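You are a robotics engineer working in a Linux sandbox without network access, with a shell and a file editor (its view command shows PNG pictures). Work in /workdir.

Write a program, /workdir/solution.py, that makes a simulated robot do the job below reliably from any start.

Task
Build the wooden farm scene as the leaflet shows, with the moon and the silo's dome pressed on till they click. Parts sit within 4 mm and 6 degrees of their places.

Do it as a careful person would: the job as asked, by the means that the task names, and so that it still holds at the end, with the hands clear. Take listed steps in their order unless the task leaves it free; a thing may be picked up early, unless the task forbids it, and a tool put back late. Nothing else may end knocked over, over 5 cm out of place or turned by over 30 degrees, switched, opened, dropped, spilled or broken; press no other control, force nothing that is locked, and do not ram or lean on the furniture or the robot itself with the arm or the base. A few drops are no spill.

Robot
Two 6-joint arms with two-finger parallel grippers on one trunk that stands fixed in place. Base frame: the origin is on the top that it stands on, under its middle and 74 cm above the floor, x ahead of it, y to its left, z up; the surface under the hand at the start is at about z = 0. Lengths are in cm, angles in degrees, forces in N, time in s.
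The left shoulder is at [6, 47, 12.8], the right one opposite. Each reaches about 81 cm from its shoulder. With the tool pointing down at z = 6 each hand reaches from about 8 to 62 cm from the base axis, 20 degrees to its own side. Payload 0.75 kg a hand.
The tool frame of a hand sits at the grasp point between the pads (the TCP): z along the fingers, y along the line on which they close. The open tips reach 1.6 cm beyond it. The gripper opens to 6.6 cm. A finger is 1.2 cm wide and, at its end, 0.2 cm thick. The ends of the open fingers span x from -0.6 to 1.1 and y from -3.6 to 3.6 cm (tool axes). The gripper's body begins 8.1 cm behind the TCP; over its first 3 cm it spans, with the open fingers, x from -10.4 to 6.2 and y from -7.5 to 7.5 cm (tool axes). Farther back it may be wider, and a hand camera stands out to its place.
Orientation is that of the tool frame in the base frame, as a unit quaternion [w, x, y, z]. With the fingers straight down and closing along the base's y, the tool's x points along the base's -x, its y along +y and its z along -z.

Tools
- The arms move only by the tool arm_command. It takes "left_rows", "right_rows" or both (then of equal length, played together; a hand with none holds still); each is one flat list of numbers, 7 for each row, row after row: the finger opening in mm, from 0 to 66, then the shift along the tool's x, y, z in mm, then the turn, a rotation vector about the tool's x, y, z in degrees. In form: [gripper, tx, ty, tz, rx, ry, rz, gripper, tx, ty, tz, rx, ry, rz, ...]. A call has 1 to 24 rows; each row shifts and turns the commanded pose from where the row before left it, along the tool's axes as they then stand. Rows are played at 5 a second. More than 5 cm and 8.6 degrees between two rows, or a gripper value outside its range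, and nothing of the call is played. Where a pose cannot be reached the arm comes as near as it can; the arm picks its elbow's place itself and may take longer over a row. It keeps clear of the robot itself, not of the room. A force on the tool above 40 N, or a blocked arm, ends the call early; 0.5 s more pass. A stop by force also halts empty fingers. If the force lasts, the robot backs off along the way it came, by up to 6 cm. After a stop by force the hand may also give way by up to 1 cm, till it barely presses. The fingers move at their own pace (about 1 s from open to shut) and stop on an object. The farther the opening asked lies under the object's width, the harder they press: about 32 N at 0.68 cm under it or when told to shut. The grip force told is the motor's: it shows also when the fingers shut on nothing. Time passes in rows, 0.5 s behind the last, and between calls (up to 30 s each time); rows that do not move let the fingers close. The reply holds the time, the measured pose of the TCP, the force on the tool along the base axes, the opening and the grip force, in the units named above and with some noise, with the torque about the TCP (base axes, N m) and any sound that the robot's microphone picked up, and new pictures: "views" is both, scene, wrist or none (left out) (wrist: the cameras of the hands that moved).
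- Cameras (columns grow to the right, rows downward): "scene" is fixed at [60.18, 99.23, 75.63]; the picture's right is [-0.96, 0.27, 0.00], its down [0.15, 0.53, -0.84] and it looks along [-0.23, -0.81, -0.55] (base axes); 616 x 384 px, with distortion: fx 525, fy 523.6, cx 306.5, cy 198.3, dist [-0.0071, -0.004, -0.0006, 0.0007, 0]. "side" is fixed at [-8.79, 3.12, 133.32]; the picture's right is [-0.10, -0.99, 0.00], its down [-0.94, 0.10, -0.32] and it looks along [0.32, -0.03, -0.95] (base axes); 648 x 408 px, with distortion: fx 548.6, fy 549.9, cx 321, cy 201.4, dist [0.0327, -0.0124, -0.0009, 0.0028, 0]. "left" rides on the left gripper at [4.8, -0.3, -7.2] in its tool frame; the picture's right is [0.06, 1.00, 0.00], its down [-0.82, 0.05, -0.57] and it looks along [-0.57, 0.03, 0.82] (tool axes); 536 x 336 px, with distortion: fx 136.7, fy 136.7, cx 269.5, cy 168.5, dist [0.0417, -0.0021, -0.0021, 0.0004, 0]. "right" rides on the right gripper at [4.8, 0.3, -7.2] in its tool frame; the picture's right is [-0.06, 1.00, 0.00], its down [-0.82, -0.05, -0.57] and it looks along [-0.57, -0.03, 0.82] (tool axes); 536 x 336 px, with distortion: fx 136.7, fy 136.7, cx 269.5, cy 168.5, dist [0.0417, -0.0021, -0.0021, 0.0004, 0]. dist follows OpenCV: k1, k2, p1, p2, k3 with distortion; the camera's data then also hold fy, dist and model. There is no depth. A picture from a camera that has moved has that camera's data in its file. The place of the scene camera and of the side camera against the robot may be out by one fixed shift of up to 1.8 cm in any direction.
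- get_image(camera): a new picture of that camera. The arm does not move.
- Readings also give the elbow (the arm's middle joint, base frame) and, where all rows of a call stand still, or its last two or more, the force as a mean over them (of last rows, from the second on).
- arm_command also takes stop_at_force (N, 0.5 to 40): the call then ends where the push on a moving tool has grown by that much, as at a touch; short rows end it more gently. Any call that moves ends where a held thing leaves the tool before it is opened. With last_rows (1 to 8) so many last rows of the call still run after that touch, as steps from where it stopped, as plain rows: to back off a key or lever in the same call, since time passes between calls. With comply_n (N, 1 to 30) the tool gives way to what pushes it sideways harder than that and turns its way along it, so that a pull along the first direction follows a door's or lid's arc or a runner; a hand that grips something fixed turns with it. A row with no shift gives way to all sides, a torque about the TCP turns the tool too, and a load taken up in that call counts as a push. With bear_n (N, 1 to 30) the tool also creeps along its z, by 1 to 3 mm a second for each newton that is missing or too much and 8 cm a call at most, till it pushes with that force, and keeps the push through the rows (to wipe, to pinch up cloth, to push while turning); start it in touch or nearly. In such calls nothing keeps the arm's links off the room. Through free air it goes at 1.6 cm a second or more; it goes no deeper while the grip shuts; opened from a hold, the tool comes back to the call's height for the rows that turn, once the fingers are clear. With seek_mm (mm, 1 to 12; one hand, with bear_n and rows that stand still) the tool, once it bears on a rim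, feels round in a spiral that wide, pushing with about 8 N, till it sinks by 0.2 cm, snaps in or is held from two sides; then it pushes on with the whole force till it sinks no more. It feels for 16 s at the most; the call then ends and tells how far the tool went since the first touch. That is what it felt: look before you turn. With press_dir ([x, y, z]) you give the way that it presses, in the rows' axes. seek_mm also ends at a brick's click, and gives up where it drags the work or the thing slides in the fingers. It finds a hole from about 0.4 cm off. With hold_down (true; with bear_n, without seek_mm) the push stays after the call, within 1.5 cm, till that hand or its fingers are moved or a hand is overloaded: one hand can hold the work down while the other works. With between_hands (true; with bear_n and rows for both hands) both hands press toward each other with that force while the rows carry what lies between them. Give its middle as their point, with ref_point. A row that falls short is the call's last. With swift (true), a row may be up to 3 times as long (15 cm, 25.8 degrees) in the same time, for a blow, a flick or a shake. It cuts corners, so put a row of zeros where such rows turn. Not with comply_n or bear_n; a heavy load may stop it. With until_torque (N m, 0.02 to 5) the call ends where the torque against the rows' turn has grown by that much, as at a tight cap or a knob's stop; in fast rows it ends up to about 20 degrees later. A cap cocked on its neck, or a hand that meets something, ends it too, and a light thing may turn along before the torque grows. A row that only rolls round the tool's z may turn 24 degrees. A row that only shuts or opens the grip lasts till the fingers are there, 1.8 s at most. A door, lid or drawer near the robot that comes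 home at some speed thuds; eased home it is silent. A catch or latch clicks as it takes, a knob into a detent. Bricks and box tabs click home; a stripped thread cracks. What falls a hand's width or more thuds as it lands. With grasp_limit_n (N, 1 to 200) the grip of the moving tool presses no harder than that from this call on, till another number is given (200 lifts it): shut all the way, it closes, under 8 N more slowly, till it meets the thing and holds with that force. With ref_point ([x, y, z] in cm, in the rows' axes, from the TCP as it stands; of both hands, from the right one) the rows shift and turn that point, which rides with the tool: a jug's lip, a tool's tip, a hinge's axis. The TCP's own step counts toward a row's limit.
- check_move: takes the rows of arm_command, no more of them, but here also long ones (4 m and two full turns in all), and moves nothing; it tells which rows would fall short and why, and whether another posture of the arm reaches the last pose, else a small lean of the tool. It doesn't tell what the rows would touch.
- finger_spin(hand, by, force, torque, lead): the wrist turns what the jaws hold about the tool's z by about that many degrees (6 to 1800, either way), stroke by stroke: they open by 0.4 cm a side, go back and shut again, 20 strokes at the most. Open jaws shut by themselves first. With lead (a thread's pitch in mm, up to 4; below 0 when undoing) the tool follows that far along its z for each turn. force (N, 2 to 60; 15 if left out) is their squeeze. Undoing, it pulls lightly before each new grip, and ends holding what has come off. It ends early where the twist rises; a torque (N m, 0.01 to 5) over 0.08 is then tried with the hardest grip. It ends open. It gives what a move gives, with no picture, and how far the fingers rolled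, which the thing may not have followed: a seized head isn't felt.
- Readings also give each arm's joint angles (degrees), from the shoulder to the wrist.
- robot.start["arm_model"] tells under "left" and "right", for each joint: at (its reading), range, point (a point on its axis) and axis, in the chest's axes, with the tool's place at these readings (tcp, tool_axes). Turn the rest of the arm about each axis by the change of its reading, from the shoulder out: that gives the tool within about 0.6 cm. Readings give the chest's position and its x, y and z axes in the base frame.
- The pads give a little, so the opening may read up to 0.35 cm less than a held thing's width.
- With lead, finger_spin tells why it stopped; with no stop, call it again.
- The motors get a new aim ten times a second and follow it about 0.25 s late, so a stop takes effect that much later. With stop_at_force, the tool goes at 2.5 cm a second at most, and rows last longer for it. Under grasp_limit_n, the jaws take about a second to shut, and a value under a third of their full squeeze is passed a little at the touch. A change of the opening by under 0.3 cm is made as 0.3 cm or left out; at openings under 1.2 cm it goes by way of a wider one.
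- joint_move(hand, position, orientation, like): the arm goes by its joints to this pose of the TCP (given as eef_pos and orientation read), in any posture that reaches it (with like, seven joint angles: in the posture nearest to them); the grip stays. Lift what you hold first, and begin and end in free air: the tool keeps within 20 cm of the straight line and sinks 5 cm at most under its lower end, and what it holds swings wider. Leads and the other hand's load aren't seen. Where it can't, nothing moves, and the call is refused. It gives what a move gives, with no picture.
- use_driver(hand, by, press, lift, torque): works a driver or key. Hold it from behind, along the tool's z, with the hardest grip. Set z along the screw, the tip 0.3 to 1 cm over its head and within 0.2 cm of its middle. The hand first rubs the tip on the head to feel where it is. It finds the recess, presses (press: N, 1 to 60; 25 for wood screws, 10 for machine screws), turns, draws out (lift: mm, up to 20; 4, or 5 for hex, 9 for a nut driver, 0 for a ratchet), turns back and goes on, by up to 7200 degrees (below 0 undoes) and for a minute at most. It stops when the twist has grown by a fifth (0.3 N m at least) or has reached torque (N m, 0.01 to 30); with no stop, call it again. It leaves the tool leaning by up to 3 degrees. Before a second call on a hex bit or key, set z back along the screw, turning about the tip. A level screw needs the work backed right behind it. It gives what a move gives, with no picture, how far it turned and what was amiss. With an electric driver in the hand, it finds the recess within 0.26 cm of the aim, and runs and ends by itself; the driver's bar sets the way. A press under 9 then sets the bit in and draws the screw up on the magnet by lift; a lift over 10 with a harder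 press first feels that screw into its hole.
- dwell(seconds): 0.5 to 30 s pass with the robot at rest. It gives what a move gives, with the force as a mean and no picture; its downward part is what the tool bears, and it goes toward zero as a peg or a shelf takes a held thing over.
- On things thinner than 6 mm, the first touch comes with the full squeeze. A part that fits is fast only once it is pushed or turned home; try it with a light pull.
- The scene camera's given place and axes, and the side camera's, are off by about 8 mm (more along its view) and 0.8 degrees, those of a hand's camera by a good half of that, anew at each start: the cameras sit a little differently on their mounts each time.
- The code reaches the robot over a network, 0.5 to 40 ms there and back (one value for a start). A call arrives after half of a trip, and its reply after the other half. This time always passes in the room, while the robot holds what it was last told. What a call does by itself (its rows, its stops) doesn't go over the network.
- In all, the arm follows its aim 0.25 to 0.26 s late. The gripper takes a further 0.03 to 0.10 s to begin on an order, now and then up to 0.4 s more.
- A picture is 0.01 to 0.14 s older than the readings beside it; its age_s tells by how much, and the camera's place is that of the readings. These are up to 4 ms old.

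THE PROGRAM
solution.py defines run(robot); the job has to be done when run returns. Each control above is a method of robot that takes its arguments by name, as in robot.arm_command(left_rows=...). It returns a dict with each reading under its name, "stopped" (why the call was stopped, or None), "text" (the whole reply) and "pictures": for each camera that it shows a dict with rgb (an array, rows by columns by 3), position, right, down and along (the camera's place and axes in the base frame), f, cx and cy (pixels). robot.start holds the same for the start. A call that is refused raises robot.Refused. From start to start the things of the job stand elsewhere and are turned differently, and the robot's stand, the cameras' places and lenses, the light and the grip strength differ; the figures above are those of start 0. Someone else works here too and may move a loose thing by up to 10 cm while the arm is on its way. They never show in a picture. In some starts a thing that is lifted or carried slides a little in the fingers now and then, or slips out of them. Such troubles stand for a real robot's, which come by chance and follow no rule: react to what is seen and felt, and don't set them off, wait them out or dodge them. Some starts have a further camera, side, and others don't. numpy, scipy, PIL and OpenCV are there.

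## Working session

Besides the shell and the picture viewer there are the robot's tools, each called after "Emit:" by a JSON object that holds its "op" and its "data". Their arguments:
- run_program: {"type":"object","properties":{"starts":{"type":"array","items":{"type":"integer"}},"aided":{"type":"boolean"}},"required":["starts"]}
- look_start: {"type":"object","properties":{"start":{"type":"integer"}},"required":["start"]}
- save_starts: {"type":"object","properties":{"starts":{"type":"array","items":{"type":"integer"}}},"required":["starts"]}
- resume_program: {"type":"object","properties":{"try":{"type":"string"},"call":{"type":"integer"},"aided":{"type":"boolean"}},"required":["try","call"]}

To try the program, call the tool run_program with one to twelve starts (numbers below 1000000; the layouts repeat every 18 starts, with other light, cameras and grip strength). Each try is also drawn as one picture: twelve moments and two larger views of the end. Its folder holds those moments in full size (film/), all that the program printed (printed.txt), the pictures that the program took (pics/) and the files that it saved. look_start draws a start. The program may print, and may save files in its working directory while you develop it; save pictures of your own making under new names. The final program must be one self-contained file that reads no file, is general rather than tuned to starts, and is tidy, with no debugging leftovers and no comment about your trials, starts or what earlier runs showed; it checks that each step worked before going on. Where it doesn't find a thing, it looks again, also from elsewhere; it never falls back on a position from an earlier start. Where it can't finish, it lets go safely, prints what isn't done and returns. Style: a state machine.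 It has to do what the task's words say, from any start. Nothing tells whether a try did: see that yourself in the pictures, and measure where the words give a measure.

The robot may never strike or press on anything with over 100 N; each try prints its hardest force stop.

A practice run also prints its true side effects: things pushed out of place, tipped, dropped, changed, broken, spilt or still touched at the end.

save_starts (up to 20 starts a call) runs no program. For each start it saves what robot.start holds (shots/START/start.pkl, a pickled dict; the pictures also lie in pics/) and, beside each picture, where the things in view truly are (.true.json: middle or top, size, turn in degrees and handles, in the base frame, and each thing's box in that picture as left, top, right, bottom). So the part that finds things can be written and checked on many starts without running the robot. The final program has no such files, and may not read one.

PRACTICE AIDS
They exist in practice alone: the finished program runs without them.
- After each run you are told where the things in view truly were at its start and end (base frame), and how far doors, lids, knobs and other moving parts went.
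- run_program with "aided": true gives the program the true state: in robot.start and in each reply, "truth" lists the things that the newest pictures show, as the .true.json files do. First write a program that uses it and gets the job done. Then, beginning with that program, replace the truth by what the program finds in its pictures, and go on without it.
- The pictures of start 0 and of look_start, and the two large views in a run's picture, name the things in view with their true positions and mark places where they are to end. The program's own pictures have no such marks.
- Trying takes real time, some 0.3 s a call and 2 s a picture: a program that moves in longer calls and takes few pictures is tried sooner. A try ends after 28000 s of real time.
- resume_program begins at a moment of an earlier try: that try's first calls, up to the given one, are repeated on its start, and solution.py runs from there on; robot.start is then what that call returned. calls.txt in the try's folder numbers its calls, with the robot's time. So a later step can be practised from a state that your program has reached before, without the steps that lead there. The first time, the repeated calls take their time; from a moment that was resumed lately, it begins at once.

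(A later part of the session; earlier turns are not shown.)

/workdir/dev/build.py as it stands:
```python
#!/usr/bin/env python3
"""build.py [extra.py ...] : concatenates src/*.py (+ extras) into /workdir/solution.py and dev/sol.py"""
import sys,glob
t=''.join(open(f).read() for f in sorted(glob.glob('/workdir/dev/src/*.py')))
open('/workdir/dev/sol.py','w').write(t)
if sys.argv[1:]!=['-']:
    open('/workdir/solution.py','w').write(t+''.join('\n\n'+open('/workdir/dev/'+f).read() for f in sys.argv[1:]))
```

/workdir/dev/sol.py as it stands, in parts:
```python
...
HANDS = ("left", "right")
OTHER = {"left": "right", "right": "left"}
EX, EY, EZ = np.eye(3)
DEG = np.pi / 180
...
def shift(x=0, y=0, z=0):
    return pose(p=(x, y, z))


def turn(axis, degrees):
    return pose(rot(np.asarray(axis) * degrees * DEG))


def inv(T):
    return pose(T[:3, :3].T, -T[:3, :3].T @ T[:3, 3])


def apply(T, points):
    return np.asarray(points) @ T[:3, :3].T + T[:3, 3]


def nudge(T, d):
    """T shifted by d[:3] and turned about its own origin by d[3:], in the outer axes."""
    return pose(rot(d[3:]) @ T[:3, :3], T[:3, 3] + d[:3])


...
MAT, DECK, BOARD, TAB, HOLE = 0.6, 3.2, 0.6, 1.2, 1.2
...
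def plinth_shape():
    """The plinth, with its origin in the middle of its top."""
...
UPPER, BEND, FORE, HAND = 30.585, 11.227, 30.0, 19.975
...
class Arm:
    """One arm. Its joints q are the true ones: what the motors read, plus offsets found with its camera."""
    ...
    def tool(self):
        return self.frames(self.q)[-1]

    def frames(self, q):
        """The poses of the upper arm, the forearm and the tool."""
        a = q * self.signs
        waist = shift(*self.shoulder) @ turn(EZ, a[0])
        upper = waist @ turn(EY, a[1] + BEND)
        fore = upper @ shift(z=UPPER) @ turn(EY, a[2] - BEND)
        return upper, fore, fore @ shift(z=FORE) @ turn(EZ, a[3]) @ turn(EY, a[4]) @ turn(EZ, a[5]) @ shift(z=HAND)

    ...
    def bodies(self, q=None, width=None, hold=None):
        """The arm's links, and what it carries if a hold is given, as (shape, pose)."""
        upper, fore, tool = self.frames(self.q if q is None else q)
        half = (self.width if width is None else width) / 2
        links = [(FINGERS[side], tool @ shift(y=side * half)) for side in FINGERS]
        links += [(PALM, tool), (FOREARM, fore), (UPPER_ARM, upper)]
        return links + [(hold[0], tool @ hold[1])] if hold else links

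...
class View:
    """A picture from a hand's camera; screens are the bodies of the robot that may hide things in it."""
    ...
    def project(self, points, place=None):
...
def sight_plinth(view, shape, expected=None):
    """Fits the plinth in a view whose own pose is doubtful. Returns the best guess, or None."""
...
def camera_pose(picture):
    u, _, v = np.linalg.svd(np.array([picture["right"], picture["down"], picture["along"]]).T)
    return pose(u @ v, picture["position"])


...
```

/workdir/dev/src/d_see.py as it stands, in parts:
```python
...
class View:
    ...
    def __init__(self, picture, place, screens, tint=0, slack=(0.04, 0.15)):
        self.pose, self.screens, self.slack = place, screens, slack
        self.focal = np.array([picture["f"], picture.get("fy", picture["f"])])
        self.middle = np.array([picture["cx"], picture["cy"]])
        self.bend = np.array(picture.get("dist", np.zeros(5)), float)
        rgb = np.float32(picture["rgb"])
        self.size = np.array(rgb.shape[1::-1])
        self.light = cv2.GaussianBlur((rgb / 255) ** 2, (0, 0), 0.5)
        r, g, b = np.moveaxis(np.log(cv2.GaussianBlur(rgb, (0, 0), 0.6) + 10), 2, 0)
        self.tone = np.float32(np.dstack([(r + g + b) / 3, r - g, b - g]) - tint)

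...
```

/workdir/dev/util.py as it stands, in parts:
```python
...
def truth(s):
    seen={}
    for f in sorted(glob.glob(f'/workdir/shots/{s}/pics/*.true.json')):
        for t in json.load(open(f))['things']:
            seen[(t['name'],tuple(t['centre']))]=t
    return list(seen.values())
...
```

Emit:
{"op": "run_program", "data": {"starts": [19,21,23,25,26,27,28,30], "aided": true}}

```text
start 19: the program ran to its end; ended at 132 s after 66 calls; force stops 0; side effects: none; picture: runs/008_start19/film.png
truly, at the start (base frame, cm): farm plinth middle [35.0, 3.0, 2.5], turned -90.0 degrees; night sky panel middle [51.6, 30.0, 8.4], turned -90.0 degrees; wide hill middle [44.5, 30.0, 5.3], turned -90.0 degrees; dark green hill middle [38.0, 36.5, 3.7], turned -90.0 degrees; ploughed hill middle [38.0, 23.5, 3.4], turned -90.0 degrees; picket fence middle [31.5, 36.0, 2.6], turned -90.0 degrees; picket fence middle [31.5, 25.0, 2.6], turned -90.0 degrees; wooden cow middle [25.0, 30.4, 3.0], turned -90.0 degrees; tall fir middle [51.4, -7.1, 5.0], turned 158.0 degrees; short fir middle [54.8, -36.4, 4.0], turned -83.0 degrees; short fir middle [42.4, -23.1, 4.0], turned -75.0 degrees; autumn tree middle [44.2, -36.6, 3.3], turned -132.0 degrees; wooden barn middle [37.4, -17.2, 2.8], turned -78.0 degrees; barn roof middle [28.9, -36.5, 2.1], turned 80.0 degrees; wooden house middle [55.8, -30.9, 2.9], turned 100.0 degrees; house roof middle [31.1, -28.4, 2.1], turned 6.0 degrees
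truly, at the end (base frame, cm): farm plinth middle [35.0, 3.0, 2.5], turned -90.0 degrees; night sky panel middle [51.6, 30.0, 8.4], turned -90.0 degrees; wide hill middle [44.5, 30.0, 5.3], turned -90.0 degrees; dark green hill middle [38.0, 36.5, 3.7], turned -90.0 degrees; ploughed hill middle [38.0, 23.5, 3.4], turned -90.0 degrees; picket fence middle [31.5, 36.0, 2.6], turned -90.0 degrees; picket fence middle [31.5, 25.0, 2.6], turned -90.0 degrees; wooden cow middle [25.0, 30.4, 3.0], turned -90.0 degrees; tall fir middle [51.4, -7.1, 5.0], turned 158.0 degrees; short fir middle [54.8, -36.4, 4.0], turned -83.0 degrees; short fir middle [42.4, -23.1, 4.0], turned -75.0 degrees; autumn tree middle [44.2, -36.6, 3.3], turned -132.0 degrees; wooden barn middle [37.4, -17.2, 2.8], turned -78.0 degrees; barn roof middle [28.9, -36.5, 2.1], turned 80.0 degrees; wooden house middle [55.8, -30.9, 2.9], turned 100.0 degrees; house roof middle [31.1, -28.4, 2.1], turned 6.0 degrees
left [51.  6. 83.  7. 71.  9.] 0.84 0.11 [35.1   2.94  3.2 ] -89.5 0.2
left [ 70.   2.  83. -13.  77.  93.] 0.82 0.12 [34.88  2.66  3.22] -90.2 0.2
left [ 40.  11.  68.  17.  88. -82.] 0.84 0.11 [34.86  2.44  3.23] -89.0 0.2
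left [ 42. -22. 110.  18.  62.  14.] 0.75 0.15 [34.6   2.79  3.35] -90.3 0.2
right [ 61.  -5. 102.   1.  52.   0.] 0.78 0.14 [34.21  2.55  3.36] -90.9 0.3
right [30. 16. 74. 40. 83. 81.] 0.85 0.14 [34.54  2.79  3.4 ] -90.5 0.3
right [  85.    2.   94.  -37.   65. -114.] 0.84 0.15 [34.68  2.91  3.42] -90.6 0.4
right [ 55. -13. 100.   7.  61.  11.] 0.76 0.15 [34.78  3.    3.4 ] -90.6 0.4
right [  63.   25.   68.   -3.   69. -105.] 0.9 0.17 [34.76  2.97  3.48] -90.5 0.4
right [45. 41. 42. 26. 91. -2.] 0.9 0.18 [34.77  2.97  3.47] -90.4 0.4
right [ 75.  42.  42. -26.  91.   0.] 0.83 0.18 [34.88  2.99  3.47] -90.3 0.4
right [ 55.  21.  76.   7.  65. 107.] 0.88 0.2 [34.93  2.96  3.41] -90.2 0.5
left [ 65.  34.  54. -11.  91. -96.] 0.89 0.2 [34.98  2.93  3.41] -90.3 0.5
left [ 75.  36.  53. -30.  93.  -3.] 0.81 0.2 [35.13  2.84  3.37] -90.3 0.5
left [ 38.  42.  43.  30. 100.  -0.] 0.86 0.21 [35.15  2.83  3.37] -90.2 0.6
left [ 52.  10.  93.   8.  57. 122.] 0.88 0.21 [35.14  2.83  3.35] -90.2 0.6
[0.21 0.1  0.18 0.15 0.12 0.14 0.1  0.21 0.14 0.11 0.14 0.16 0.11 0.13 0.13 0.14]
[-0.34 -0.31 -0.1   1.36 -0.42 -1.28] [-0.34 -0.01  0.78 -0.66 -0.31  0.04]
[-1.13 -0.38 -0.1   1.96  1.13 -1.71] [ 0.09 -0.    0.39 -0.43 -0.44 -0.05]
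[35.14  2.83  3.35] -90.210637956357 0.3914733890959479 [35.0, 3.0, 2.5]

start 21: the program ran to its end; ended at 128 s after 65 calls; force stops 0; side effects: none; picture: runs/008_start21/film.png
truly, at the start (base frame, cm): farm plinth middle [35.0, 3.0, 2.5], turned -90.0 degrees; night sky panel middle [51.6, 30.0, 8.4], turned -90.0 degrees; wide hill middle [44.5, 30.0, 5.3], turned -90.0 degrees; dark green hill middle [38.0, 36.5, 3.7], turned -90.0 degrees; ploughed hill middle [38.0, 23.5, 3.4], turned -90.0 degrees; picket fence middle [31.5, 36.0, 2.6], turned -90.0 degrees; picket fence middle [31.5, 25.0, 2.6], turned -90.0 degrees; wooden cow middle [25.0, 30.4, 3.0], turned -90.0 degrees; tall fir middle [50.5, -13.1, 5.0], turned 31.0 degrees; short fir middle [54.3, -36.2, 4.0], turned 101.0 degrees; short fir middle [46.6, -34.1, 4.0], turned 43.0 degrees; autumn tree middle [34.7, -31.0, 3.3], turned -156.0 degrees; wooden barn middle [41.1, -13.7, 2.8], turned 12.0 degrees; barn roof middle [31.6, -13.5, 2.1], turned -15.0 degrees; wooden house middle [53.6, -22.7, 3.0], turned 105.0 degrees; house roof middle [32.3, -36.8, 2.1], turned 81.0 degrees
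truly, at the end (base frame, cm): farm plinth middle [35.0, 3.0, 2.5], turned -90.0 degrees; night sky panel middle [51.6, 30.0, 8.4], turned -90.0 degrees; wide hill middle [44.5, 30.0, 5.3], turned -90.0 degrees; dark green hill middle [38.0, 36.5, 3.7], turned -90.0 degrees; ploughed hill middle [38.0, 23.5, 3.4], turned -90.0 degrees; picket fence middle [31.5, 36.0, 2.6], turned -90.0 degrees; picket fence middle [31.5, 25.0, 2.6], turned -90.0 degrees; wooden cow middle [25.0, 30.4, 3.0], turned -90.0 degrees; tall fir middle [50.5, -13.1, 5.0], turned 31.0 degrees; short fir middle [54.3, -36.2, 4.0], turned 101.0 degrees; short fir middle [46.6, -34.1, 4.0], turned 43.0 degrees; autumn tree middle [34.7, -31.0, 3.3], turned -156.0 degrees; wooden barn middle [41.1, -13.7, 2.8], turned 12.0 degrees; barn roof middle [31.6, -13.5, 2.1], turned -15.0 degrees; wooden house middle [53.6, -22.7, 3.0], turned 105.0 degrees; house roof middle [32.3, -36.8, 2.1], turned 81.0 degrees
left [49.  4. 85. 10. 71.  8.] 0.82 0.11 [34.9  2.5  3.2] -88.4 0.2
left [ 71.   3.  83. -14.  78.  94.] 0.81 0.12 [34.41  2.43  3.21] -89.8 0.1
left [ 41.  10.  69.  17.  88. -82.] 0.83 0.12 [34.28  2.3   3.2 ] -90.3 0.2
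left [ 44. -22. 110.  18.  61.  16.] 0.74 0.14 [34.24  2.28  3.18] -90.8 0.2
right [45. 11. 78. 22. 75. 26.] 0.81 0.14 [34.78  2.63  3.19] -90.1 0.3
right [31. 17. 74. 39. 83. 82.] 0.84 0.14 [34.89  2.71  3.19] -90.0 0.3
right [ 79.  -2.  97. -31.  59. -93.] 0.84 0.14 [35.09  2.89  3.22] -90.1 0.4
right [ 54. -13. 100.   8.  60.  10.] 0.76 0.15 [35.3   3.07  3.16] -90.2 0.3
right [ 62.  31.  58.  -3.  77. -86.] 0.9 0.15 [35.3   3.05  3.2 ] -90.1 0.4
right [45. 41. 44. 25. 91. -2.] 0.89 0.16 [35.32  3.1   3.19] -90.2 0.4
right [ 75.  41.  43. -25.  90.   0.] 0.83 0.17 [35.34  3.1   3.16] -90.1 0.4
right [ 55.  23.  74.   7.  66. 107.] 0.88 0.18 [35.29  3.08  3.18] -90.3 0.6
left [ 65.  34.  54. -11.  90. -95.] 0.88 0.18 [35.41  3.02  3.21] -90.4 0.6
left [ 73.  35.  54. -26.  92.  14.] 0.81 0.19 [35.44  2.99  3.24] -90.2 0.6
left [39. 32. 62. 26. 86. -9.] 0.85 0.19 [35.42  3.    3.25] -90.1 0.7
left [ 51.  10.  94.   8.  56. 121.] 0.88 0.18 [35.43  3.    3.26] -90.1 0.7
[0.11 0.14 0.11 0.17 0.14 0.18 0.15 0.13 0.13 0.17 0.14 0.15 0.1  0.14 0.13 0.13]
[-1.49 -0.33  0.08  3.13 -0.06 -2.49] [-0.23  0.07  0.35 -0.07 -0.12  0.06]
[-1.11 -0.34 -0.03  2.06  0.14  0.13] [-0.27 -0.04  0.28 -0.12  0.3   0.01]
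[35.43  3.    3.26] -90.13403568388992 0.16492451551637352 [35.0, 3.0, 2.5]

start 23: the program ran to its end; ended at 128 s after 65 calls; force stops 0; side effects: none; picture: runs/008_start23/film.png
truly, at the start (base frame, cm): farm plinth middle [34.7, 1.5, 2.5], turned -89.0 degrees; night sky panel middle [51.0, 28.8, 8.4], turned -89.0 degrees; wide hill middle [43.8, 28.7, 5.3], turned -89.0 degrees; dark green hill middle [37.2, 35.1, 3.7], turned -89.0 degrees; ploughed hill middle [37.4, 22.1, 3.4], turned -89.0 degrees; picket fence middle [30.7, 34.5, 2.6], turned -89.0 degrees; picket fence middle [30.9, 23.5, 2.6], turned -89.0 degrees; wooden cow middle [24.3, 28.7, 3.0], turned -89.0 degrees; tall fir middle [42.7, -17.2, 5.0], turned -56.0 degrees; short fir middle [41.4, -36.0, 4.0], turned 4.0 degrees; short fir middle [56.8, -39.2, 1.2], turned 144.0 degrees; autumn tree middle [48.1, -34.1, 3.3], turned -17.0 degrees; wooden barn middle [51.2, -12.3, 2.8], turned 100.0 degrees; barn roof middle [26.7, -23.2, 2.1], turned -170.0 degrees; wooden house middle [38.7, -24.9, 3.0], turned -18.0 degrees; house roof middle [32.3, -37.4, 2.1], turned -163.0 degrees
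truly, at the end (base frame, cm): farm plinth middle [34.7, 1.5, 2.5], turned -89.0 degrees; night sky panel middle [51.0, 28.8, 8.4], turned -89.0 degrees; wide hill middle [43.8, 28.7, 5.3], turned -89.0 degrees; dark green hill middle [37.2, 35.1, 3.7], turned -89.0 degrees; ploughed hill middle [37.4, 22.1, 3.4], turned -89.0 degrees; picket fence middle [30.7, 34.5, 2.6], turned -89.0 degrees; picket fence middle [30.9, 23.5, 2.6], turned -89.0 degrees; wooden cow middle [24.3, 28.7, 3.0], turned -89.0 degrees; tall fir middle [42.7, -17.2, 5.0], turned -56.0 degrees; short fir middle [41.4, -36.0, 4.0], turned 4.0 degrees; short fir middle [56.8, -39.2, 1.2], turned 144.0 degrees; autumn tree middle [48.1, -34.1, 3.3], turned -17.0 degrees; wooden barn middle [51.2, -12.3, 2.8], turned 100.0 degrees; barn roof middle [26.7, -23.2, 2.1], turned -170.0 degrees; wooden house middle [38.7, -24.9, 3.0], turned -18.0 degrees; house roof middle [32.3, -37.4, 2.1], turned -163.0 degrees
left [57.  4. 84.  1. 73. -2.] 0.79 0.14 [34.7  1.2  3.2] -91.7 0.3
left [ 72.   4.  80. -15.  78.  95.] 0.77 0.16 [34.38  1.36  3.18] -92.0 0.1
left [ 42.  13.  67.  17.  87. -81.] 0.8 0.18 [34.22  1.31  3.2 ] -92.1 0.2
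left [ 46. -19. 110.  17.  59.  20.] 0.68 0.23 [34.26  1.34  3.2 ] -90.5 0.3
right [44. 10. 79. 21. 74. 26.] 0.8 0.23 [35.19  1.92  3.2 ] -89.3 0.2
right [30. 16. 74. 40. 84. 82.] 0.82 0.23 [35.05  1.83  3.19] -89.5 0.3
right [ 79.  -4. 100. -30.  59. -94.] 0.83 0.21 [34.9   1.72  3.15] -89.1 0.4
right [ 53. -15. 102.   8.  60.  10.] 0.74 0.22 [34.99  1.78  3.12] -89.2 0.4
right [  66.   40.   44.   -9.   92. -115.] 0.88 0.21 [34.93  1.74  3.18] -89.0 0.4
right [44. 39. 49. 26. 88. -3.] 0.88 0.21 [34.92  1.74  3.17] -89.0 0.4
right [ 75.  36.  52. -25.  86.   2.] 0.82 0.21 [34.92  1.73  3.15] -88.9 0.5
right [ 54.  21.  78.   7.  64. 105.] 0.85 0.21 [34.91  1.71  3.13] -88.9 0.5
left [ 58.  34.  55.   3.  87. -97.] 0.83 0.22 [34.95  1.67  3.08] -88.9 0.5
left [ 71.  35.  53. -23.  90.  31.] 0.78 0.21 [34.96  1.65  3.02] -88.9 0.5
left [ 43.  33.  61.  23.  83. -25.] 0.8 0.22 [34.95  1.65  3.03] -88.9 0.6
left [ 48.  -7. 116.  24.  36. 111.] 0.84 0.23 [34.95  1.66  3.03] -88.8 0.7
[0.23 0.2  0.15 0.19 0.12 0.1  0.13 0.13 0.12 0.1  0.1  0.1  0.13 0.17 0.13 0.13]
[-0.6   0.03  0.56  0.57 -0.49  2.45] [ 0.12 -0.45 -0.46 -0.33 -0.46 -0.01]
[-0.52  0.09  0.09  1.69 -1.02  1.43] [-0.04 -0.27 -0.1   0.26 -0.17  0.07]
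[34.95  1.66  3.03] -88.82515393382377 0.1948113270039044 [34.7, 1.5, 2.5]

start 25: the program ran to its end; ended at 127 s after 65 calls; force stops 0; side effects: none; picture: runs/008_start25/film.png
truly, at the start (base frame, cm): farm plinth middle [29.0, 2.7, 2.5], turned 1.0 degrees; night sky panel middle [46.6, 25.0, 8.4], turned -90.0 degrees; wide hill middle [39.5, 25.0, 5.3], turned -90.0 degrees; dark green hill middle [33.0, 31.5, 3.7], turned -90.0 degrees; ploughed hill middle [33.0, 18.5, 3.4], turned -90.0 degrees; picket fence middle [26.5, 31.0, 2.6], turned -90.0 degrees; picket fence middle [26.5, 20.0, 2.6], turned -90.0 degrees; wooden cow middle [20.0, 25.4, 3.0], turned -90.0 degrees; tall fir middle [49.4, -0.1, 5.0], turned 60.0 degrees; short fir middle [40.7, -32.8, 4.0], turned -81.0 degrees; short fir middle [49.5, -28.4, 4.0], turned 49.0 degrees; autumn tree middle [46.0, -38.8, 3.3], turned -19.0 degrees; wooden barn middle [47.8, -7.2, 2.8], turned 16.0 degrees; barn roof middle [9.6, -27.7, 1.5], turned 99.0 degrees; wooden house middle [32.5, -41.4, 3.0], turned -146.0 degrees; house roof middle [24.9, -28.0, 2.1], turned 2.0 degrees
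truly, at the end (base frame, cm): farm plinth middle [29.0, 2.7, 2.5], turned 1.0 degrees; night sky panel middle [46.6, 25.0, 8.4], turned -90.0 degrees; wide hill middle [39.5, 25.0, 5.3], turned -90.0 degrees; dark green hill middle [33.0, 31.5, 3.7], turned -90.0 degrees; ploughed hill middle [33.0, 18.5, 3.4], turned -90.0 degrees; picket fence middle [26.5, 31.0, 2.6], turned -90.0 degrees; picket fence middle [26.5, 20.0, 2.6], turned -90.0 degrees; wooden cow middle [20.0, 25.4, 3.0], turned -90.0 degrees; tall fir middle [49.4, -0.1, 5.0], turned 60.0 degrees; short fir middle [40.7, -32.8, 4.0], turned -81.0 degrees; short fir middle [49.5, -28.4, 4.0], turned 49.0 degrees; autumn tree middle [46.0, -38.8, 3.3], turned -19.0 degrees; wooden barn middle [47.8, -7.2, 2.8], turned 16.0 degrees; barn roof middle [9.6, -27.7, 1.5], turned 99.0 degrees; wooden house middle [32.5, -41.4, 3.0], turned -146.0 degrees; house roof middle [24.9, -28.0, 2.1], turned 2.0 degrees
left [59.  2. 88. -1. 70. -2.] 0.81 0.1 [29.91  2.09  3.21] 3.3 0.3
left [ 78.   6.  76. -16.  85.  79.] 0.82 0.12 [29.57  1.71  3.22] 0.9 0.1
left [ 33.  13.  73.  32.  92. -86.] 0.81 0.12 [28.96  2.87  3.21] 0.2 0.2
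left [ 59. -27. 111.   4.  63.  16.] 0.74 0.12 [28.97  2.75  3.19] -0.2 0.2
right [ 79.  11.  75. -16.  79.  -2.] 0.73 0.15 [29.01  2.77  3.19] -0.2 0.2
right [32. 17. 73. 40. 86. 91.] 0.79 0.15 [29.29  2.92  3.19] 0.1 0.4
right [  80.  -10.  107.  -23.   53. -109.] 0.78 0.15 [29.24  2.89  3.18] 0.2 0.4
right [ 69. -17. 105.  -5.  61.   9.] 0.71 0.2 [29.39  2.98  3.13] 0.2 0.4
right [  71.   39.   45.   -9.   92. -109.] 0.87 0.21 [29.36  2.96  3.15] 0.4 0.4
right [ 51.  40.  45.  23.  93. -30.] 0.81 0.2 [29.36  2.96  3.12] 0.4 0.4
right [ 78.  36.  53. -23.  88.  24.] 0.85 0.2 [29.34  2.95  3.13] 0.5 0.5
right [60. 19. 79.  6. 67. 92.] 0.85 0.21 [29.34  2.95  3.14] 0.4 0.5
left [ 72.  27.  66. -11.  88. -87.] 0.9 0.2 [29.32  2.94  3.12] 0.7 0.6
left [ 79.  33.  57. -26.  94.  20.] 0.9 0.19 [29.32  2.93  3.1 ] 0.8 0.6
left [ 44.  32.  61.  26.  91. -18.] 0.9 0.19 [29.31  2.93  3.09] 0.8 0.7
left [ 56.   6.  97.   8.  59. 106.] 0.87 0.19 [29.33  2.92  3.12] 0.8 0.7
[0.12 0.14 0.14 0.15 0.18 0.11 0.16 0.19 0.15 0.18 0.14 0.11 0.13 0.13 0.12 0.15]
[-0.58 -0.15  0.7   0.17 -0.91 -3.55] [ 0.53  0.04  0.72 -0.19 -0.    0.09]
[-1.17 -0.38  0.27  3.05 -0.77 -1.03] [ 0.13  0.42 -0.12 -0.16 -0.6  -0.08]
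[29.33  2.92  3.12] 0.7707708639195404 0.10122518850629177 [29.0, 2.7, 2.5]

start 26: the program ran to its end; ended at 130 s after 65 calls; force stops 0; side effects: none; picture: runs/008_start26/film.png
truly, at the start (base frame, cm): farm plinth middle [35.2, 3.5, 2.5], turned -90.0 degrees; night sky panel middle [52.0, 30.4, 8.4], turned -90.0 degrees; wide hill middle [44.9, 30.5, 5.3], turned -90.0 degrees; dark green hill middle [38.4, 37.0, 3.7], turned -90.0 degrees; ploughed hill middle [38.3, 24.0, 3.4], turned -90.0 degrees; picket fence middle [31.9, 36.5, 2.6], turned -90.0 degrees; picket fence middle [31.8, 25.5, 2.6], turned -90.0 degrees; wooden cow middle [25.4, 30.9, 3.0], turned -90.0 degrees; tall fir middle [49.6, -6.7, 5.0], turned 150.0 degrees; short fir middle [44.9, -19.1, 4.0], turned 75.0 degrees; short fir middle [47.8, -37.9, 3.4], turned 116.0 degrees; autumn tree middle [37.9, -37.7, 2.7], turned 13.0 degrees; wooden barn middle [52.3, 10.9, 2.8], turned -18.0 degrees; barn roof middle [19.3, -17.7, 1.8], turned 144.0 degrees; wooden house middle [56.3, -32.0, 2.8], turned 21.0 degrees; house roof middle [30.6, -35.1, 2.1], turned -76.0 degrees
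truly, at the end (base frame, cm): farm plinth middle [35.2, 3.5, 2.5], turned -90.0 degrees; night sky panel middle [52.0, 30.4, 8.4], turned -90.0 degrees; wide hill middle [44.9, 30.5, 5.3], turned -90.0 degrees; dark green hill middle [38.4, 37.0, 3.7], turned -90.0 degrees; ploughed hill middle [38.3, 24.0, 3.4], turned -90.0 degrees; picket fence middle [31.9, 36.5, 2.6], turned -90.0 degrees; picket fence middle [31.8, 25.5, 2.6], turned -90.0 degrees; wooden cow middle [25.4, 30.9, 3.0], turned -90.0 degrees; tall fir middle [49.6, -6.7, 5.0], turned 150.0 degrees; short fir middle [44.9, -19.1, 4.0], turned 75.0 degrees; short fir middle [47.8, -37.9, 3.4], turned 116.0 degrees; autumn tree middle [37.9, -37.7, 2.7], turned 13.0 degrees; wooden barn middle [52.3, 10.9, 2.8], turned -18.0 degrees; barn roof middle [19.3, -17.7, 1.8], turned 144.0 degrees; wooden house middle [56.3, -32.0, 2.8], turned 21.0 degrees; house roof middle [30.6, -35.1, 2.1], turned -76.0 degrees
left [48.  2. 87.  8. 71.  6.] 0.83 0.09 [36.08  3.58  3.2 ] -89.5 0.2
left [ 68.   1.  84. -13.  77.  91.] 0.82 0.11 [35.21  3.46  3.2 ] -91.1 0.1
left [ 40.  11.  68.  17.  88. -82.] 0.83 0.11 [35.22  3.12  3.21] -90.9 0.2
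left [ 40. -21. 110.  20.  62.  12.] 0.75 0.12 [35.2   3.16  3.23] -91.1 0.2
right [ 59.  -3. 100.   0.  51.  -1.] 0.79 0.12 [35.    3.04  3.23] -91.4 0.2
right [30. 18. 71. 40. 84. 80.] 0.84 0.12 [35.63  3.47  3.24] -90.6 0.3
right [ 78.  -1.  96. -30.  60. -94.] 0.84 0.13 [35.69  3.52  3.24] -90.7 0.4
right [ 55. -11.  99.   7.  60.  11.] 0.74 0.13 [35.69  3.53  3.23] -90.7 0.3
right [ 62.  31.  58.  -3.  78. -86.] 0.9 0.14 [35.67  3.5   3.29] -90.5 0.4
right [45. 45. 36. 26. 94. -0.] 0.89 0.14 [35.72  3.53  3.28] -90.4 0.4
right [ 75.  44.  39. -26.  93.  -1.] 0.82 0.14 [35.76  3.52  3.26] -90.4 0.4
right [ 54.  25.  71.   7.  66. 107.] 0.87 0.14 [35.77  3.51  3.22] -90.3 0.5
left [ 64.  35.  52. -11.  92. -97.] 0.9 0.14 [35.89  3.45  3.25] -90.4 0.5
left [ 71.  35.  55. -26.  91.  14.] 0.81 0.16 [35.88  3.45  3.27] -90.2 0.6
left [ 38.  32.  60.  26.  86. -10.] 0.85 0.15 [35.87  3.46  3.29] -90.2 0.6
left [ 51.   9.  95.   9.  56. 121.] 0.89 0.15 [35.86  3.46  3.29] -90.2 0.6
[0.11 0.13 0.13 0.15 0.14 0.1  0.14 0.14 0.12 0.11 0.11 0.12 0.09 0.14 0.13 0.12]
[-0.72 -0.03 -0.33  1.55 -0.68 -1.35] [ 0.14 -0.46  0.22 -0.47  0.05  0.1 ]
[-0.55 -0.32 -0.07  1.1  -1.17 -2.79] [-0.12 -0.52  0.28  0.07  0.25 -0.01]
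[35.86  3.46  3.29] -90.18540020350628 0.21190246474009836 [35.2, 3.5, 2.5]

start 27: the program ran to its end; ended at 125 s after 65 calls; force stops 0; side effects: none; picture: runs/008_start27/film.png
truly, at the start (base frame, cm): farm plinth middle [40.9, -3.5, 2.5], turned -175.0 degrees; night sky panel middle [51.6, 25.0, 8.4], turned -90.0 degrees; wide hill middle [44.5, 25.0, 5.3], turned -90.0 degrees; dark green hill middle [38.0, 31.5, 3.7], turned -90.0 degrees; ploughed hill middle [38.0, 18.5, 3.4], turned -90.0 degrees; picket fence middle [31.5, 31.0, 2.6], turned -90.0 degrees; picket fence middle [31.5, 20.0, 2.6], turned -90.0 degrees; wooden cow middle [25.0, 25.4, 3.0], turned -90.0 degrees; tall fir middle [47.9, -19.8, 5.0], turned 77.0 degrees; short fir middle [51.3, -40.9, 4.0], turned -124.0 degrees; short fir middle [53.5, -30.8, 4.0], turned 140.0 degrees; autumn tree middle [40.5, -39.0, 3.3], turned 57.0 degrees; wooden barn middle [41.5, -22.0, 2.8], turned -90.0 degrees; barn roof middle [33.0, -22.0, 2.1], turned -90.0 degrees; wooden house middle [34.8, -27.9, 3.0], turned 4.0 degrees; house roof middle [19.7, -27.9, 1.8], turned 82.0 degrees
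truly, at the end (base frame, cm): farm plinth middle [40.9, -3.5, 2.5], turned -175.0 degrees; night sky panel middle [51.6, 25.0, 8.4], turned -90.0 degrees; wide hill middle [44.5, 25.0, 5.3], turned -90.0 degrees; dark green hill middle [38.0, 31.5, 3.7], turned -90.0 degrees; ploughed hill middle [38.0, 18.5, 3.4], turned -90.0 degrees; picket fence middle [31.5, 31.0, 2.6], turned -90.0 degrees; picket fence middle [31.5, 20.0, 2.6], turned -90.0 degrees; wooden cow middle [25.0, 25.4, 3.0], turned -90.0 degrees; tall fir middle [47.9, -19.8, 5.0], turned 77.0 degrees; short fir middle [51.3, -40.9, 4.0], turned -124.0 degrees; short fir middle [53.5, -30.8, 4.0], turned 140.0 degrees; autumn tree middle [40.5, -39.0, 3.3], turned 57.0 degrees; wooden barn middle [41.5, -22.0, 2.8], turned -90.0 degrees; barn roof middle [33.0, -22.0, 2.1], turned -90.0 degrees; wooden house middle [34.8, -27.9, 3.0], turned 4.0 degrees; house roof middle [19.7, -27.9, 1.8], turned 82.0 degrees
left [ 52.   3.  94.   3.  50. -11.] 0.79 0.16 [41.53 -2.92  3.2 ] -173.3 0.3
left [ 74.   7.  84. -26.  67. 102.] 0.75 0.16 [41.46 -3.45  3.22] -174.3 0.1
left [ 36.  10.  80.  25.  69. -78.] 0.75 0.17 [41.72 -3.57  3.2 ] -174.7 0.2
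left [43. -4. 92. 18. 62. 16.] 0.75 0.18 [41.84 -3.38  3.23] -173.9 0.2
right [42. 11. 76. 11. 77. -0.] 0.82 0.18 [40.94 -3.99  3.23] -175.0 0.3
right [20. 17. 73. 40. 87. 94.] 0.82 0.18 [40.59 -4.2   3.28] -175.5 0.3
right [ 81.  10.  80. -37.  81. -68.] 0.84 0.18 [40.87 -3.94  3.33] -175.4 0.4
right [ 57. -15. 101.  -8.  62.  14.] 0.73 0.18 [41.09 -3.7   3.28] -175.6 0.4
right [  58.   41.   40.   -9.   96. -103.] 0.9 0.18 [41.08 -3.72  3.36] -175.5 0.4
right [33. 44. 40. 30. 97.  9.] 0.83 0.19 [41.07 -3.74  3.35] -175.5 0.4
right [ 67.  42.  44. -26.  93.   7.] 0.91 0.19 [41.08 -3.72  3.35] -175.5 0.6
right [ 44.  15.  86.  10.  60. 115.] 0.89 0.18 [41.07 -3.71  3.42] -175.6 0.6
left [ 58.  40.  42.  -3.  85. -91.] 0.87 0.21 [41.07 -3.71  3.4 ] -175.5 0.6
left [ 66.  40.  46. -19.  81.  -2.] 0.89 0.21 [41.06 -3.7   3.42] -175.5 0.6
left [42. 43. 37. 24. 88. 12.] 0.8 0.22 [41.05 -3.69  3.44] -175.5 0.6
left [ 51.  29.  66.   7.  66. 122.] 0.88 0.24 [41.06 -3.69  3.49] -175.5 0.7
[0.17 0.15 0.17 0.24 0.14 0.18 0.11 0.11 0.1  0.11 0.13 0.16 0.1  0.13 0.12 0.12]
[ 0.72 -0.26 -0.37 -0.75 -1.06 -3.45] [-0.38  0.35  0.44 -0.75 -0.6   0.05]
[-1.27 -0.26 -0.6   1.86  2.15 -0.94] [ 0.23 -0.19  0.52 -0.09 -0.08  0.  ]
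[41.06 -3.69  3.49] -175.48554948683457 0.3893187703012321 [40.9, -3.5, 2.5]

start 28: the program ran to its end; ended at 128 s after 66 calls; force stops 0; side effects: none; picture: runs/008_start28/film.png
truly, at the start (base frame, cm): farm plinth middle [35.0, 3.0, 2.5], turned -90.0 degrees; night sky panel middle [51.6, 30.0, 8.4], turned -90.0 degrees; wide hill middle [44.5, 30.0, 5.3], turned -90.0 degrees; dark green hill middle [38.0, 36.5, 3.7], turned -90.0 degrees; ploughed hill middle [38.0, 23.5, 3.4], turned -90.0 degrees; picket fence middle [31.5, 36.0, 2.6], turned -90.0 degrees; picket fence middle [31.5, 25.0, 2.6], turned -90.0 degrees; wooden cow middle [25.0, 30.4, 3.0], turned -90.0 degrees; tall fir middle [50.0, -5.0, 5.0], turned 71.0 degrees; short fir middle [40.5, -33.4, 4.0], turned 156.0 degrees; short fir middle [62.7, -31.4, 1.2], turned 67.0 degrees; autumn tree middle [48.8, -34.1, 3.3], turned 120.0 degrees; wooden barn middle [52.5, 13.0, 2.8], turned 161.0 degrees; barn roof middle [33.0, -17.0, 2.1], turned -90.0 degrees; wooden house middle [34.0, -34.7, 3.0], turned 53.0 degrees; house roof middle [19.2, -22.8, 1.7], turned 90.0 degrees
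truly, at the end (base frame, cm): farm plinth middle [35.0, 3.0, 2.5], turned -90.0 degrees; night sky panel middle [51.6, 30.0, 8.4], turned -90.0 degrees; wide hill middle [44.5, 30.0, 5.3], turned -90.0 degrees; dark green hill middle [38.0, 36.5, 3.7], turned -90.0 degrees; ploughed hill middle [38.0, 23.5, 3.4], turned -90.0 degrees; picket fence middle [31.5, 36.0, 2.6], turned -90.0 degrees; picket fence middle [31.5, 25.0, 2.6], turned -90.0 degrees; wooden cow middle [25.0, 30.4, 3.0], turned -90.0 degrees; tall fir middle [50.0, -5.0, 5.0], turned 71.0 degrees; short fir middle [40.5, -33.4, 4.0], turned 156.0 degrees; short fir middle [62.7, -31.4, 1.2], turned 67.0 degrees; autumn tree middle [48.8, -34.1, 3.3], turned 120.0 degrees; wooden barn middle [52.5, 13.0, 2.8], turned 161.0 degrees; barn roof middle [33.0, -17.0, 2.1], turned -90.0 degrees; wooden house middle [34.0, -34.7, 3.0], turned 53.0 degrees; house roof middle [19.2, -22.8, 1.7], turned 90.0 degrees
left [51.  6. 82.  5. 73.  9.] 0.84 0.11 [35.33  3.19  3.2 ] -86.7 0.2
left [ 70.   2.  82. -13.  77.  93.] 0.82 0.11 [35.18  3.06  3.21] -87.8 0.1
left [ 40.   9.  70.  17.  88. -84.] 0.85 0.11 [35.16  3.13  3.21] -88.9 0.2
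left [ 42. -21. 109.  19.  62.  15.] 0.75 0.14 [35.06  3.21  3.26] -89.7 0.2
right [ 59.  -6. 102.   5.  52.  -0.] 0.78 0.13 [34.72  3.01  3.26] -90.2 0.2
right [31. 17. 73. 39. 82. 82.] 0.83 0.13 [34.71  3.03  3.29] -90.4 0.3
right [  85.    5.   92.  -36.   63. -114.] 0.84 0.13 [35.26  3.48  3.33] -90.1 0.4
right [ 55. -10.  98.   7.  59.  12.] 0.75 0.13 [35.24  3.44  3.37] -90.0 0.4
right [ 71.  25.  65. -17.  76. -90.] 0.92 0.13 [35.24  3.44  3.37] -90.0 0.5
right [ 48.  45.  35.  22.  93. -17.] 0.9 0.13 [35.31  3.46  3.36] -89.8 0.4
right [ 72.  45.  37. -22.  91.  16.] 0.83 0.16 [35.36  3.48  3.37] -89.7 0.5
right [ 52.   2. 108.  20.  36. 118.] 0.91 0.18 [35.34  3.46  3.34] -89.8 0.6
left [ 64.  32.  58. -11.  89. -95.] 0.89 0.19 [35.3   3.47  3.34] -89.7 0.6
left [ 73.  34.  55. -27.  92.  15.] 0.81 0.19 [35.38  3.43  3.34] -89.6 0.6
left [39. 31. 62. 26. 86. -9.] 0.86 0.19 [35.41  3.4   3.33] -89.5 0.7
left [ 51.   9.  94.   9.  56. 120.] 0.89 0.19 [35.42  3.4   3.35] -89.5 0.7
[0.16 0.11 0.1  0.14 0.16 0.19 0.11 0.13 0.11 0.14 0.16 0.16 0.1  0.12 0.15 0.13]
[-0.48 -0.06 -0.21 -0.61  0.63 -3.92] [-0.    0.41  0.4  -0.23  0.37  0.06]
[-1.31 -0.12 -0.78  4.45 -0.45 -0.37] [ 0.85 -0.35 -0.85 -0.2   0.13  0.04]
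[35.42  3.4   3.35] -89.50632268720115 0.23266029380227787 [35.0, 3.0, 2.5]

start 30: the program ran to its end; ended at 129 s after 66 calls; force stops 0; side effects: none; picture: runs/008_start30/film.png
truly, at the start (base frame, cm): farm plinth middle [35.0, -2.0, 2.5], turned -90.0 degrees; night sky panel middle [51.6, 25.0, 8.4], turned -90.0 degrees; wide hill middle [44.5, 25.0, 5.3], turned -90.0 degrees; dark green hill middle [38.0, 31.5, 3.7], turned -90.0 degrees; ploughed hill middle [38.0, 18.5, 3.4], turned -90.0 degrees; picket fence middle [31.5, 31.0, 2.6], turned -90.0 degrees; picket fence middle [31.5, 20.0, 2.6], turned -90.0 degrees; wooden cow middle [25.0, 25.4, 3.0], turned -90.0 degrees; tall fir middle [48.6, 0.7, 5.0], turned 174.0 degrees; short fir middle [55.9, -32.6, 3.4], turned -163.0 degrees; short fir middle [45.8, -29.5, 4.0], turned 87.0 degrees; autumn tree middle [41.8, -24.1, 3.3], turned -9.0 degrees; wooden barn middle [33.8, -22.4, 2.8], turned 162.0 degrees; barn roof middle [32.6, -30.2, 2.1], turned -3.0 degrees; wooden house middle [49.6, -40.8, 3.0], turned 114.0 degrees; house roof middle [18.3, -26.4, 1.8], turned 140.0 degrees
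truly, at the end (base frame, cm): farm plinth middle [35.0, -2.0, 2.5], turned -90.0 degrees; night sky panel middle [51.6, 25.0, 8.4], turned -90.0 degrees; wide hill middle [44.5, 25.0, 5.3], turned -90.0 degrees; dark green hill middle [38.0, 31.5, 3.7], turned -90.0 degrees; ploughed hill middle [38.0, 18.5, 3.4], turned -90.0 degrees; picket fence middle [31.5, 31.0, 2.6], turned -90.0 degrees; picket fence middle [31.5, 20.0, 2.6], turned -90.0 degrees; wooden cow middle [25.0, 25.4, 3.0], turned -90.0 degrees; tall fir middle [48.6, 0.7, 5.0], turned 174.0 degrees; short fir middle [55.9, -32.6, 3.4], turned -163.0 degrees; short fir middle [45.8, -29.5, 4.0], turned 87.0 degrees; autumn tree middle [41.8, -24.1, 3.3], turned -9.0 degrees; wooden barn middle [33.8, -22.4, 2.8], turned 162.0 degrees; barn roof middle [32.6, -30.2, 2.1], turned -3.0 degrees; wooden house middle [49.6, -40.8, 3.0], turned 114.0 degrees; house roof middle [18.3, -26.4, 1.8], turned 140.0 degrees
left [45. 13. 77. 20. 76. 25.] 0.82 0.12 [34.56 -1.63  3.2 ] -89.9 0.2
left [67.  1. 86. -9. 67. 98.] 0.81 0.13 [35.17 -1.95  3.2 ] -88.2 0.2
left [ 33.  13.  73.  31.  83. -73.] 0.82 0.13 [35.22 -1.78  3.18] -88.8 0.2
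left [ 49. -15. 104.  15.  59.  22.] 0.74 0.14 [35.19 -1.71  3.19] -89.1 0.2
right [55.  5. 82.  2. 74. -3.] 0.84 0.14 [35.35 -1.62  3.2 ] -88.9 0.2
right [26. 12. 80. 39. 85. 79.] 0.82 0.14 [34.4  -2.17  3.19] -90.1 0.3
right [ 87.  -3. 100. -38.  67. -92.] 0.84 0.14 [34.9  -1.86  3.22] -89.8 0.4
right [ 44. -20. 108.  18.  61.  16.] 0.75 0.14 [34.87 -1.88  3.23] -89.8 0.4
right [ 65.  36.  51. -10.  92. -95.] 0.9 0.14 [34.78 -1.95  3.29] -89.7 0.3
right [41. 34. 58. 26. 86. -8.] 0.89 0.14 [34.79 -1.95  3.28] -89.7 0.4
right [ 74.  39.  46. -26.  95.  13.] 0.82 0.14 [34.8  -1.94  3.29] -89.7 0.5
right [ 58.  21.  77.  -4.  71. 118.] 0.87 0.14 [34.8  -1.94  3.28] -89.7 0.5
left [  67.   41.   42.  -11.   93. -114.] 0.88 0.16 [34.81 -1.94  3.29] -89.8 0.5
left [ 75.  38.  52. -26.  87.   2.] 0.82 0.17 [34.81 -1.94  3.32] -89.7 0.5
left [44. 36. 50. 26. 88. -2.] 0.87 0.17 [34.81 -1.93  3.33] -89.7 0.6
left [ 55.  22.  77.   8.  65. 106.] 0.89 0.16 [34.81 -1.94  3.31] -89.7 0.6
[0.14 0.14 0.14 0.16 0.13 0.09 0.13 0.14 0.12 0.1  0.09 0.1  0.13 0.13 0.12 0.14]
[ 0.52 -0.08 -0.24 -1.32  0.72  0.97] [-0.28  0.12  0.22  0.12  0.38 -0.04]
[-0.   -0.17 -0.02  0.22  0.46  2.73] [ 0.67 -0.21 -0.3  -0.4  -0.22  0.11]
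[34.81 -1.94  3.31] -89.70495283109527 0.15693571120490266 [35.0, -2.0, 2.5]
```

```bash
cd /workdir/dev; cat > data.py <<'E'
from sol import *; from util import *
import time,sys
np.set_printoptions(suppress=True,linewidth=220)
RUNS=sorted(glob.glob('/workdir/runs/00[78]_start*'))
class Run:
    def __init__(s,d):
        s.D=pickle.load(open(d+'/log.pkl','rb')); s.name=d.split('start')[1]; s.log=s.D['log']; s.P=s.D['P']
        s.arms={h:Arm(h,s.D['start']) for h in HANDS}
        for h,a in s.arms.items():
            a.offsets,a.mount=s.D['cal'][h]; a.tint=np.zeros(3)
            l=[l for l in s.log if l['hand']==h][0]; a.given_mount=inv(a.frames(l['motors'][h])[-1])@camera_pose(l['pic'])
        s.truth={}
        for l in s.log:
            for t in l['truth'] or []: s.truth[t['name'],tuple(t['centre'])]=t
        s.truth=list(s.truth.values())
    def view(s,l):
        for h,a in s.arms.items(): a.motors=l['motors'][h]; a.width=l['width'][h]
        a=s.arms[l['hand']]
        return View(l['pic'],a.tool@a.mount,a.bodies()[:2]+s.arms[OTHER[a.hand]].bodies(),a.tint)
    def views(s,*tags): return [s.view(l) for l in s.log if l['tag'] in tags]
E
cat > k3.py <<'E'
from data import *
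sh=plinth_shape()
def grav(a,q):
    up,fo,T=a.frames(q); w=apply(fo,(0,0,FORE))
    M=[(1,.79,apply(up,(0,0,20))),(2,.32,apply(fo,(0,0,10.5))),(2,.41,apply(fo,(0,0,25))),(4,.115,apply(T,(0,0,-15))),(5,.6,apply(T,(-1.5,0,-9.5)))]
    ay=up[:3,1]; a4=(fo@turn(EZ,q[3]*a.signs[3]))[:3,1]
    J=[(a.shoulder,EZ),(a.shoulder,ay),(fo[:3,3],ay),(w,fo[:3,2]*a.signs[3]),(w,a4),(w,T[:3,2]*a.signs[5])]
    return np.array([sum(np.cross(c-p,[0,0,-9.81*m])@ax/100 for k,m,c in M if k>=j) for j,(p,ax) in enumerate(J)])
SETS={'base':[], 'g':['g'],'lens':['lens'],'len':['len'],'b':['b'],'sh':['sh'],'all':['g','lens','len','b']}
OUT={k:[] for k in SETS}
for d in RUNS:
    r=Run(d); S=[]; t=[t for t in r.truth if 'plinth' in t['name']][0]
    for l in r.log:
        if l['tag']=='cal':
            v=r.view(l); e=sight_plinth(v,sh,r.P).edges[0]; a=r.arms[l['hand']]
            m=[m for m in r.D['mov'] if m[0]==a.hand and np.allclose(m[3],a.motors)][0]
            S.append((HANDS.index(a.hand),a,a.motors,e,grav(a,a.q),np.sign(m[3]-m[1]),v.focal.copy(),v.middle.copy(),v.bend.copy()))
    W=np.concatenate([np.sqrt(s[3].weight*(np.abs(s[3].left)<.8)) for s in S])
    for name,on in SETS.items():
        sp=np.array(([3]*6+[.4]*3+[.5*DEG]*3+[0]+[.3*('g' in on)]*5+list(np.array([.01,.01,2,2,.005])*('lens' in on))+[.3*('len' in on)]*2+[.2*('b' in on)]*6+list(np.array([.2]*3+[.004]*3)*('sh' in on)))*2+[10,10,.1,.1*DEG,.1*DEG,20*DEG]); free=sp>0
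        def res(y):
            x=np.zeros(len(sp)); x[free]=y*sp[free]; res.x=x; P=nudge(shift(*t['centre'][:2],DECK)@turn(EZ,t['yaw']),x[-6:]); R=[]
            for k,a,m,e,g,b,f,c,be in S:
                o=x[:-6].reshape(2,-1)[k]; v=e.view; v.focal=f*(1+o[18:20]); v.middle=c+o[20:22]; v.bend=be+[o[22],0,0,0,0]
                up,fo,T=a.frames(m+o[:6]+o[12:18]*g+o[25:31]*b); T=shift(*(up[:3,2]*o[23]+fo[:3,2]*o[24]))@T
                T=shift(*a.shoulder)@nudge(np.eye(4),o[31:37])@shift(*-a.shoulder)@T
                R.append(((v.project(apply(P,e.own),T@nudge(a.given_mount,o[6:12]))-e.at)*e.across).sum(1)-e.miss)
            return np.r_[np.concatenate(R)*W*.5,y]
        q=least_squares(res,np.zeros(free.sum()),method='lm',ftol=1e-3); res(q.x); x=res.x
        floor=.125*((np.concatenate([s[3].left for s in S])*W)**2).sum()
        OUT[name].append(np.r_[q.cost-floor,floor,x])
for name,o in OUT.items():
    o=np.array(o); print(name,'excess',o[:,0].round(1),'floor',o[:,1].mean().round(1),'Perr rms',np.sqrt((o[:,-6:]**2).mean(0)).__mul__([1,1,1,57,57,57]).round(2))
    X=o[:,2:-6].reshape(-1,37)
    for k,sl,m in (('g',slice(12,18),1),('lens',slice(18,23),[100,100,1,1,100]),('len',slice(23,25),1),('b',slice(25,31),1)):
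        if k in SETS[name]: print('    ',k,(X[:,sl].mean(0)*m).round(3),(X[:,sl].std(0)*m).round(3))
E
time python3 k3.py
```

```text
base excess [22.2 29.3 18.9 12.7 22.  12.7 26.  30.2 11.1] floor 18.5 Perr rms [0.37 0.21 0.08 0.06 0.12 0.31]
g excess [21.1 23.9 15.3 12.1 20.8 12.  24.3 27.3 10.6] floor 18.5 Perr rms [0.36 0.23 0.07 0.04 0.11 0.31]
     g [ 0.    -0.    -0.008  0.021  0.004  0.003] [0.    0.012 0.079 0.131 0.122 0.018]
lens excess [18.2 25.3 14.2  9.4 17.7  9.3 20.3 25.9  8.6] floor 18.5 Perr rms [0.36 0.21 0.07 0.05 0.12 0.34]
     lens [ 0.029  0.042 -0.395 -0.359 -0.006] [0.133 0.144 0.086 0.171 0.074]
len excess [21.6 27.8 17.2 12.2 19.5 12.5 23.6 29.  10.6] floor 18.5 Perr rms [0.29 0.22 0.09 0.06 0.1  0.33]
     len [-0.038 -0.029] [0.04  0.074]
b excess [18.3 24.3 15.4 10.8 17.5 11.3 20.6 24.1  8.9] floor 18.5 Perr rms [0.36 0.21 0.08 0.06 0.12 0.28]
     b [-0.    -0.005 -0.009 -0.004 -0.007  0.006] [0.019 0.021 0.029 0.031 0.025 0.029]
sh excess [18.4 24.8 16.3 10.9 16.7 10.7 20.  26.7  9.7] floor 18.5 Perr rms [0.27 0.21 0.03 0.02 0.04 0.29]
all excess [13.4 15.3  6.9  6.5 10.3  6.7 12.4 16.8  6.6] floor 18.5 Perr rms [0.27 0.25 0.05 0.04 0.09 0.3 ]
     g [ 0.    -0.008  0.002  0.022  0.011  0.005] [0.    0.022 0.078 0.135 0.094 0.011]
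     lens [-0.148 -0.076 -0.353 -0.567 -0.034] [0.148 0.157 0.097 0.244 0.076]
     len [-0.081 -0.077] [0.068 0.095]
     b [ 0.004  0.002 -0.004  0.001 -0.01   0.006] [0.013 0.027 0.027 0.021 0.017 0.028]
real	0m59.201s
user	0m59.352s
sys	0m0.182s
```

```bash
cd /workdir/dev && sed -i 's/self.middle = np.array(\[picture\["cx"\], picture\["cy"\]\])/self.middle = np.array([picture["cx"], picture["cy"]]) - 0.5/' src/d_see.py && python3 build.py - && sed -i "s/S.append((HANDS.index(a.hand),a,a.motors,/S.append((HANDS.index(a.hand),a,a.solve(camera_pose(l['pic'])@inv(a.given_mount),False),/; s/^SETS=.*/SETS={'base':[],'g':['g'],'sh':['sh'],'all':['g','lens','len','b']}/" k3.py && time python3 k3.py
```

```text
base excess [16.6 15.8 16.   9.8 19.2 13.4 20.4 22.1 12.4] floor 17.9 Perr rms [0.35 0.21 0.08 0.04 0.14 0.28]
g excess [15.6 15.3 15.4  8.7 15.5 11.8 19.3 21.4 10.8] floor 17.9 Perr rms [0.31 0.21 0.06 0.03 0.14 0.29]
     g [ 0.     0.    -0.012  0.025 -0.023 -0.005] [0.    0.012 0.101 0.057 0.091 0.01 ]
sh excess [13.8 11.6 11.4  8.  11.2 10.6 14.8 17.9 11.1] floor 17.9 Perr rms [0.24 0.21 0.03 0.01 0.05 0.25]
all excess [13.2 11.2  5.1  6.1 10.9  6.9 10.5 15.6  7.5] floor 17.9 Perr rms [0.24 0.22 0.05 0.03 0.09 0.25]
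     g [ 0.     0.003  0.     0.013  0.045 -0.   ] [0.    0.014 0.079 0.085 0.084 0.008]
     lens [-0.086 -0.055  0.142  0.025 -0.034] [0.133 0.141 0.093 0.202 0.089]
     len [-0.09  -0.066] [0.053 0.083]
     b [-0.001  0.003  0.002 -0.003 -0.002  0.003] [0.014 0.016 0.02  0.029 0.018 0.026]
real	0m36.610s
user	0m37.295s
sys	0m0.173s
```

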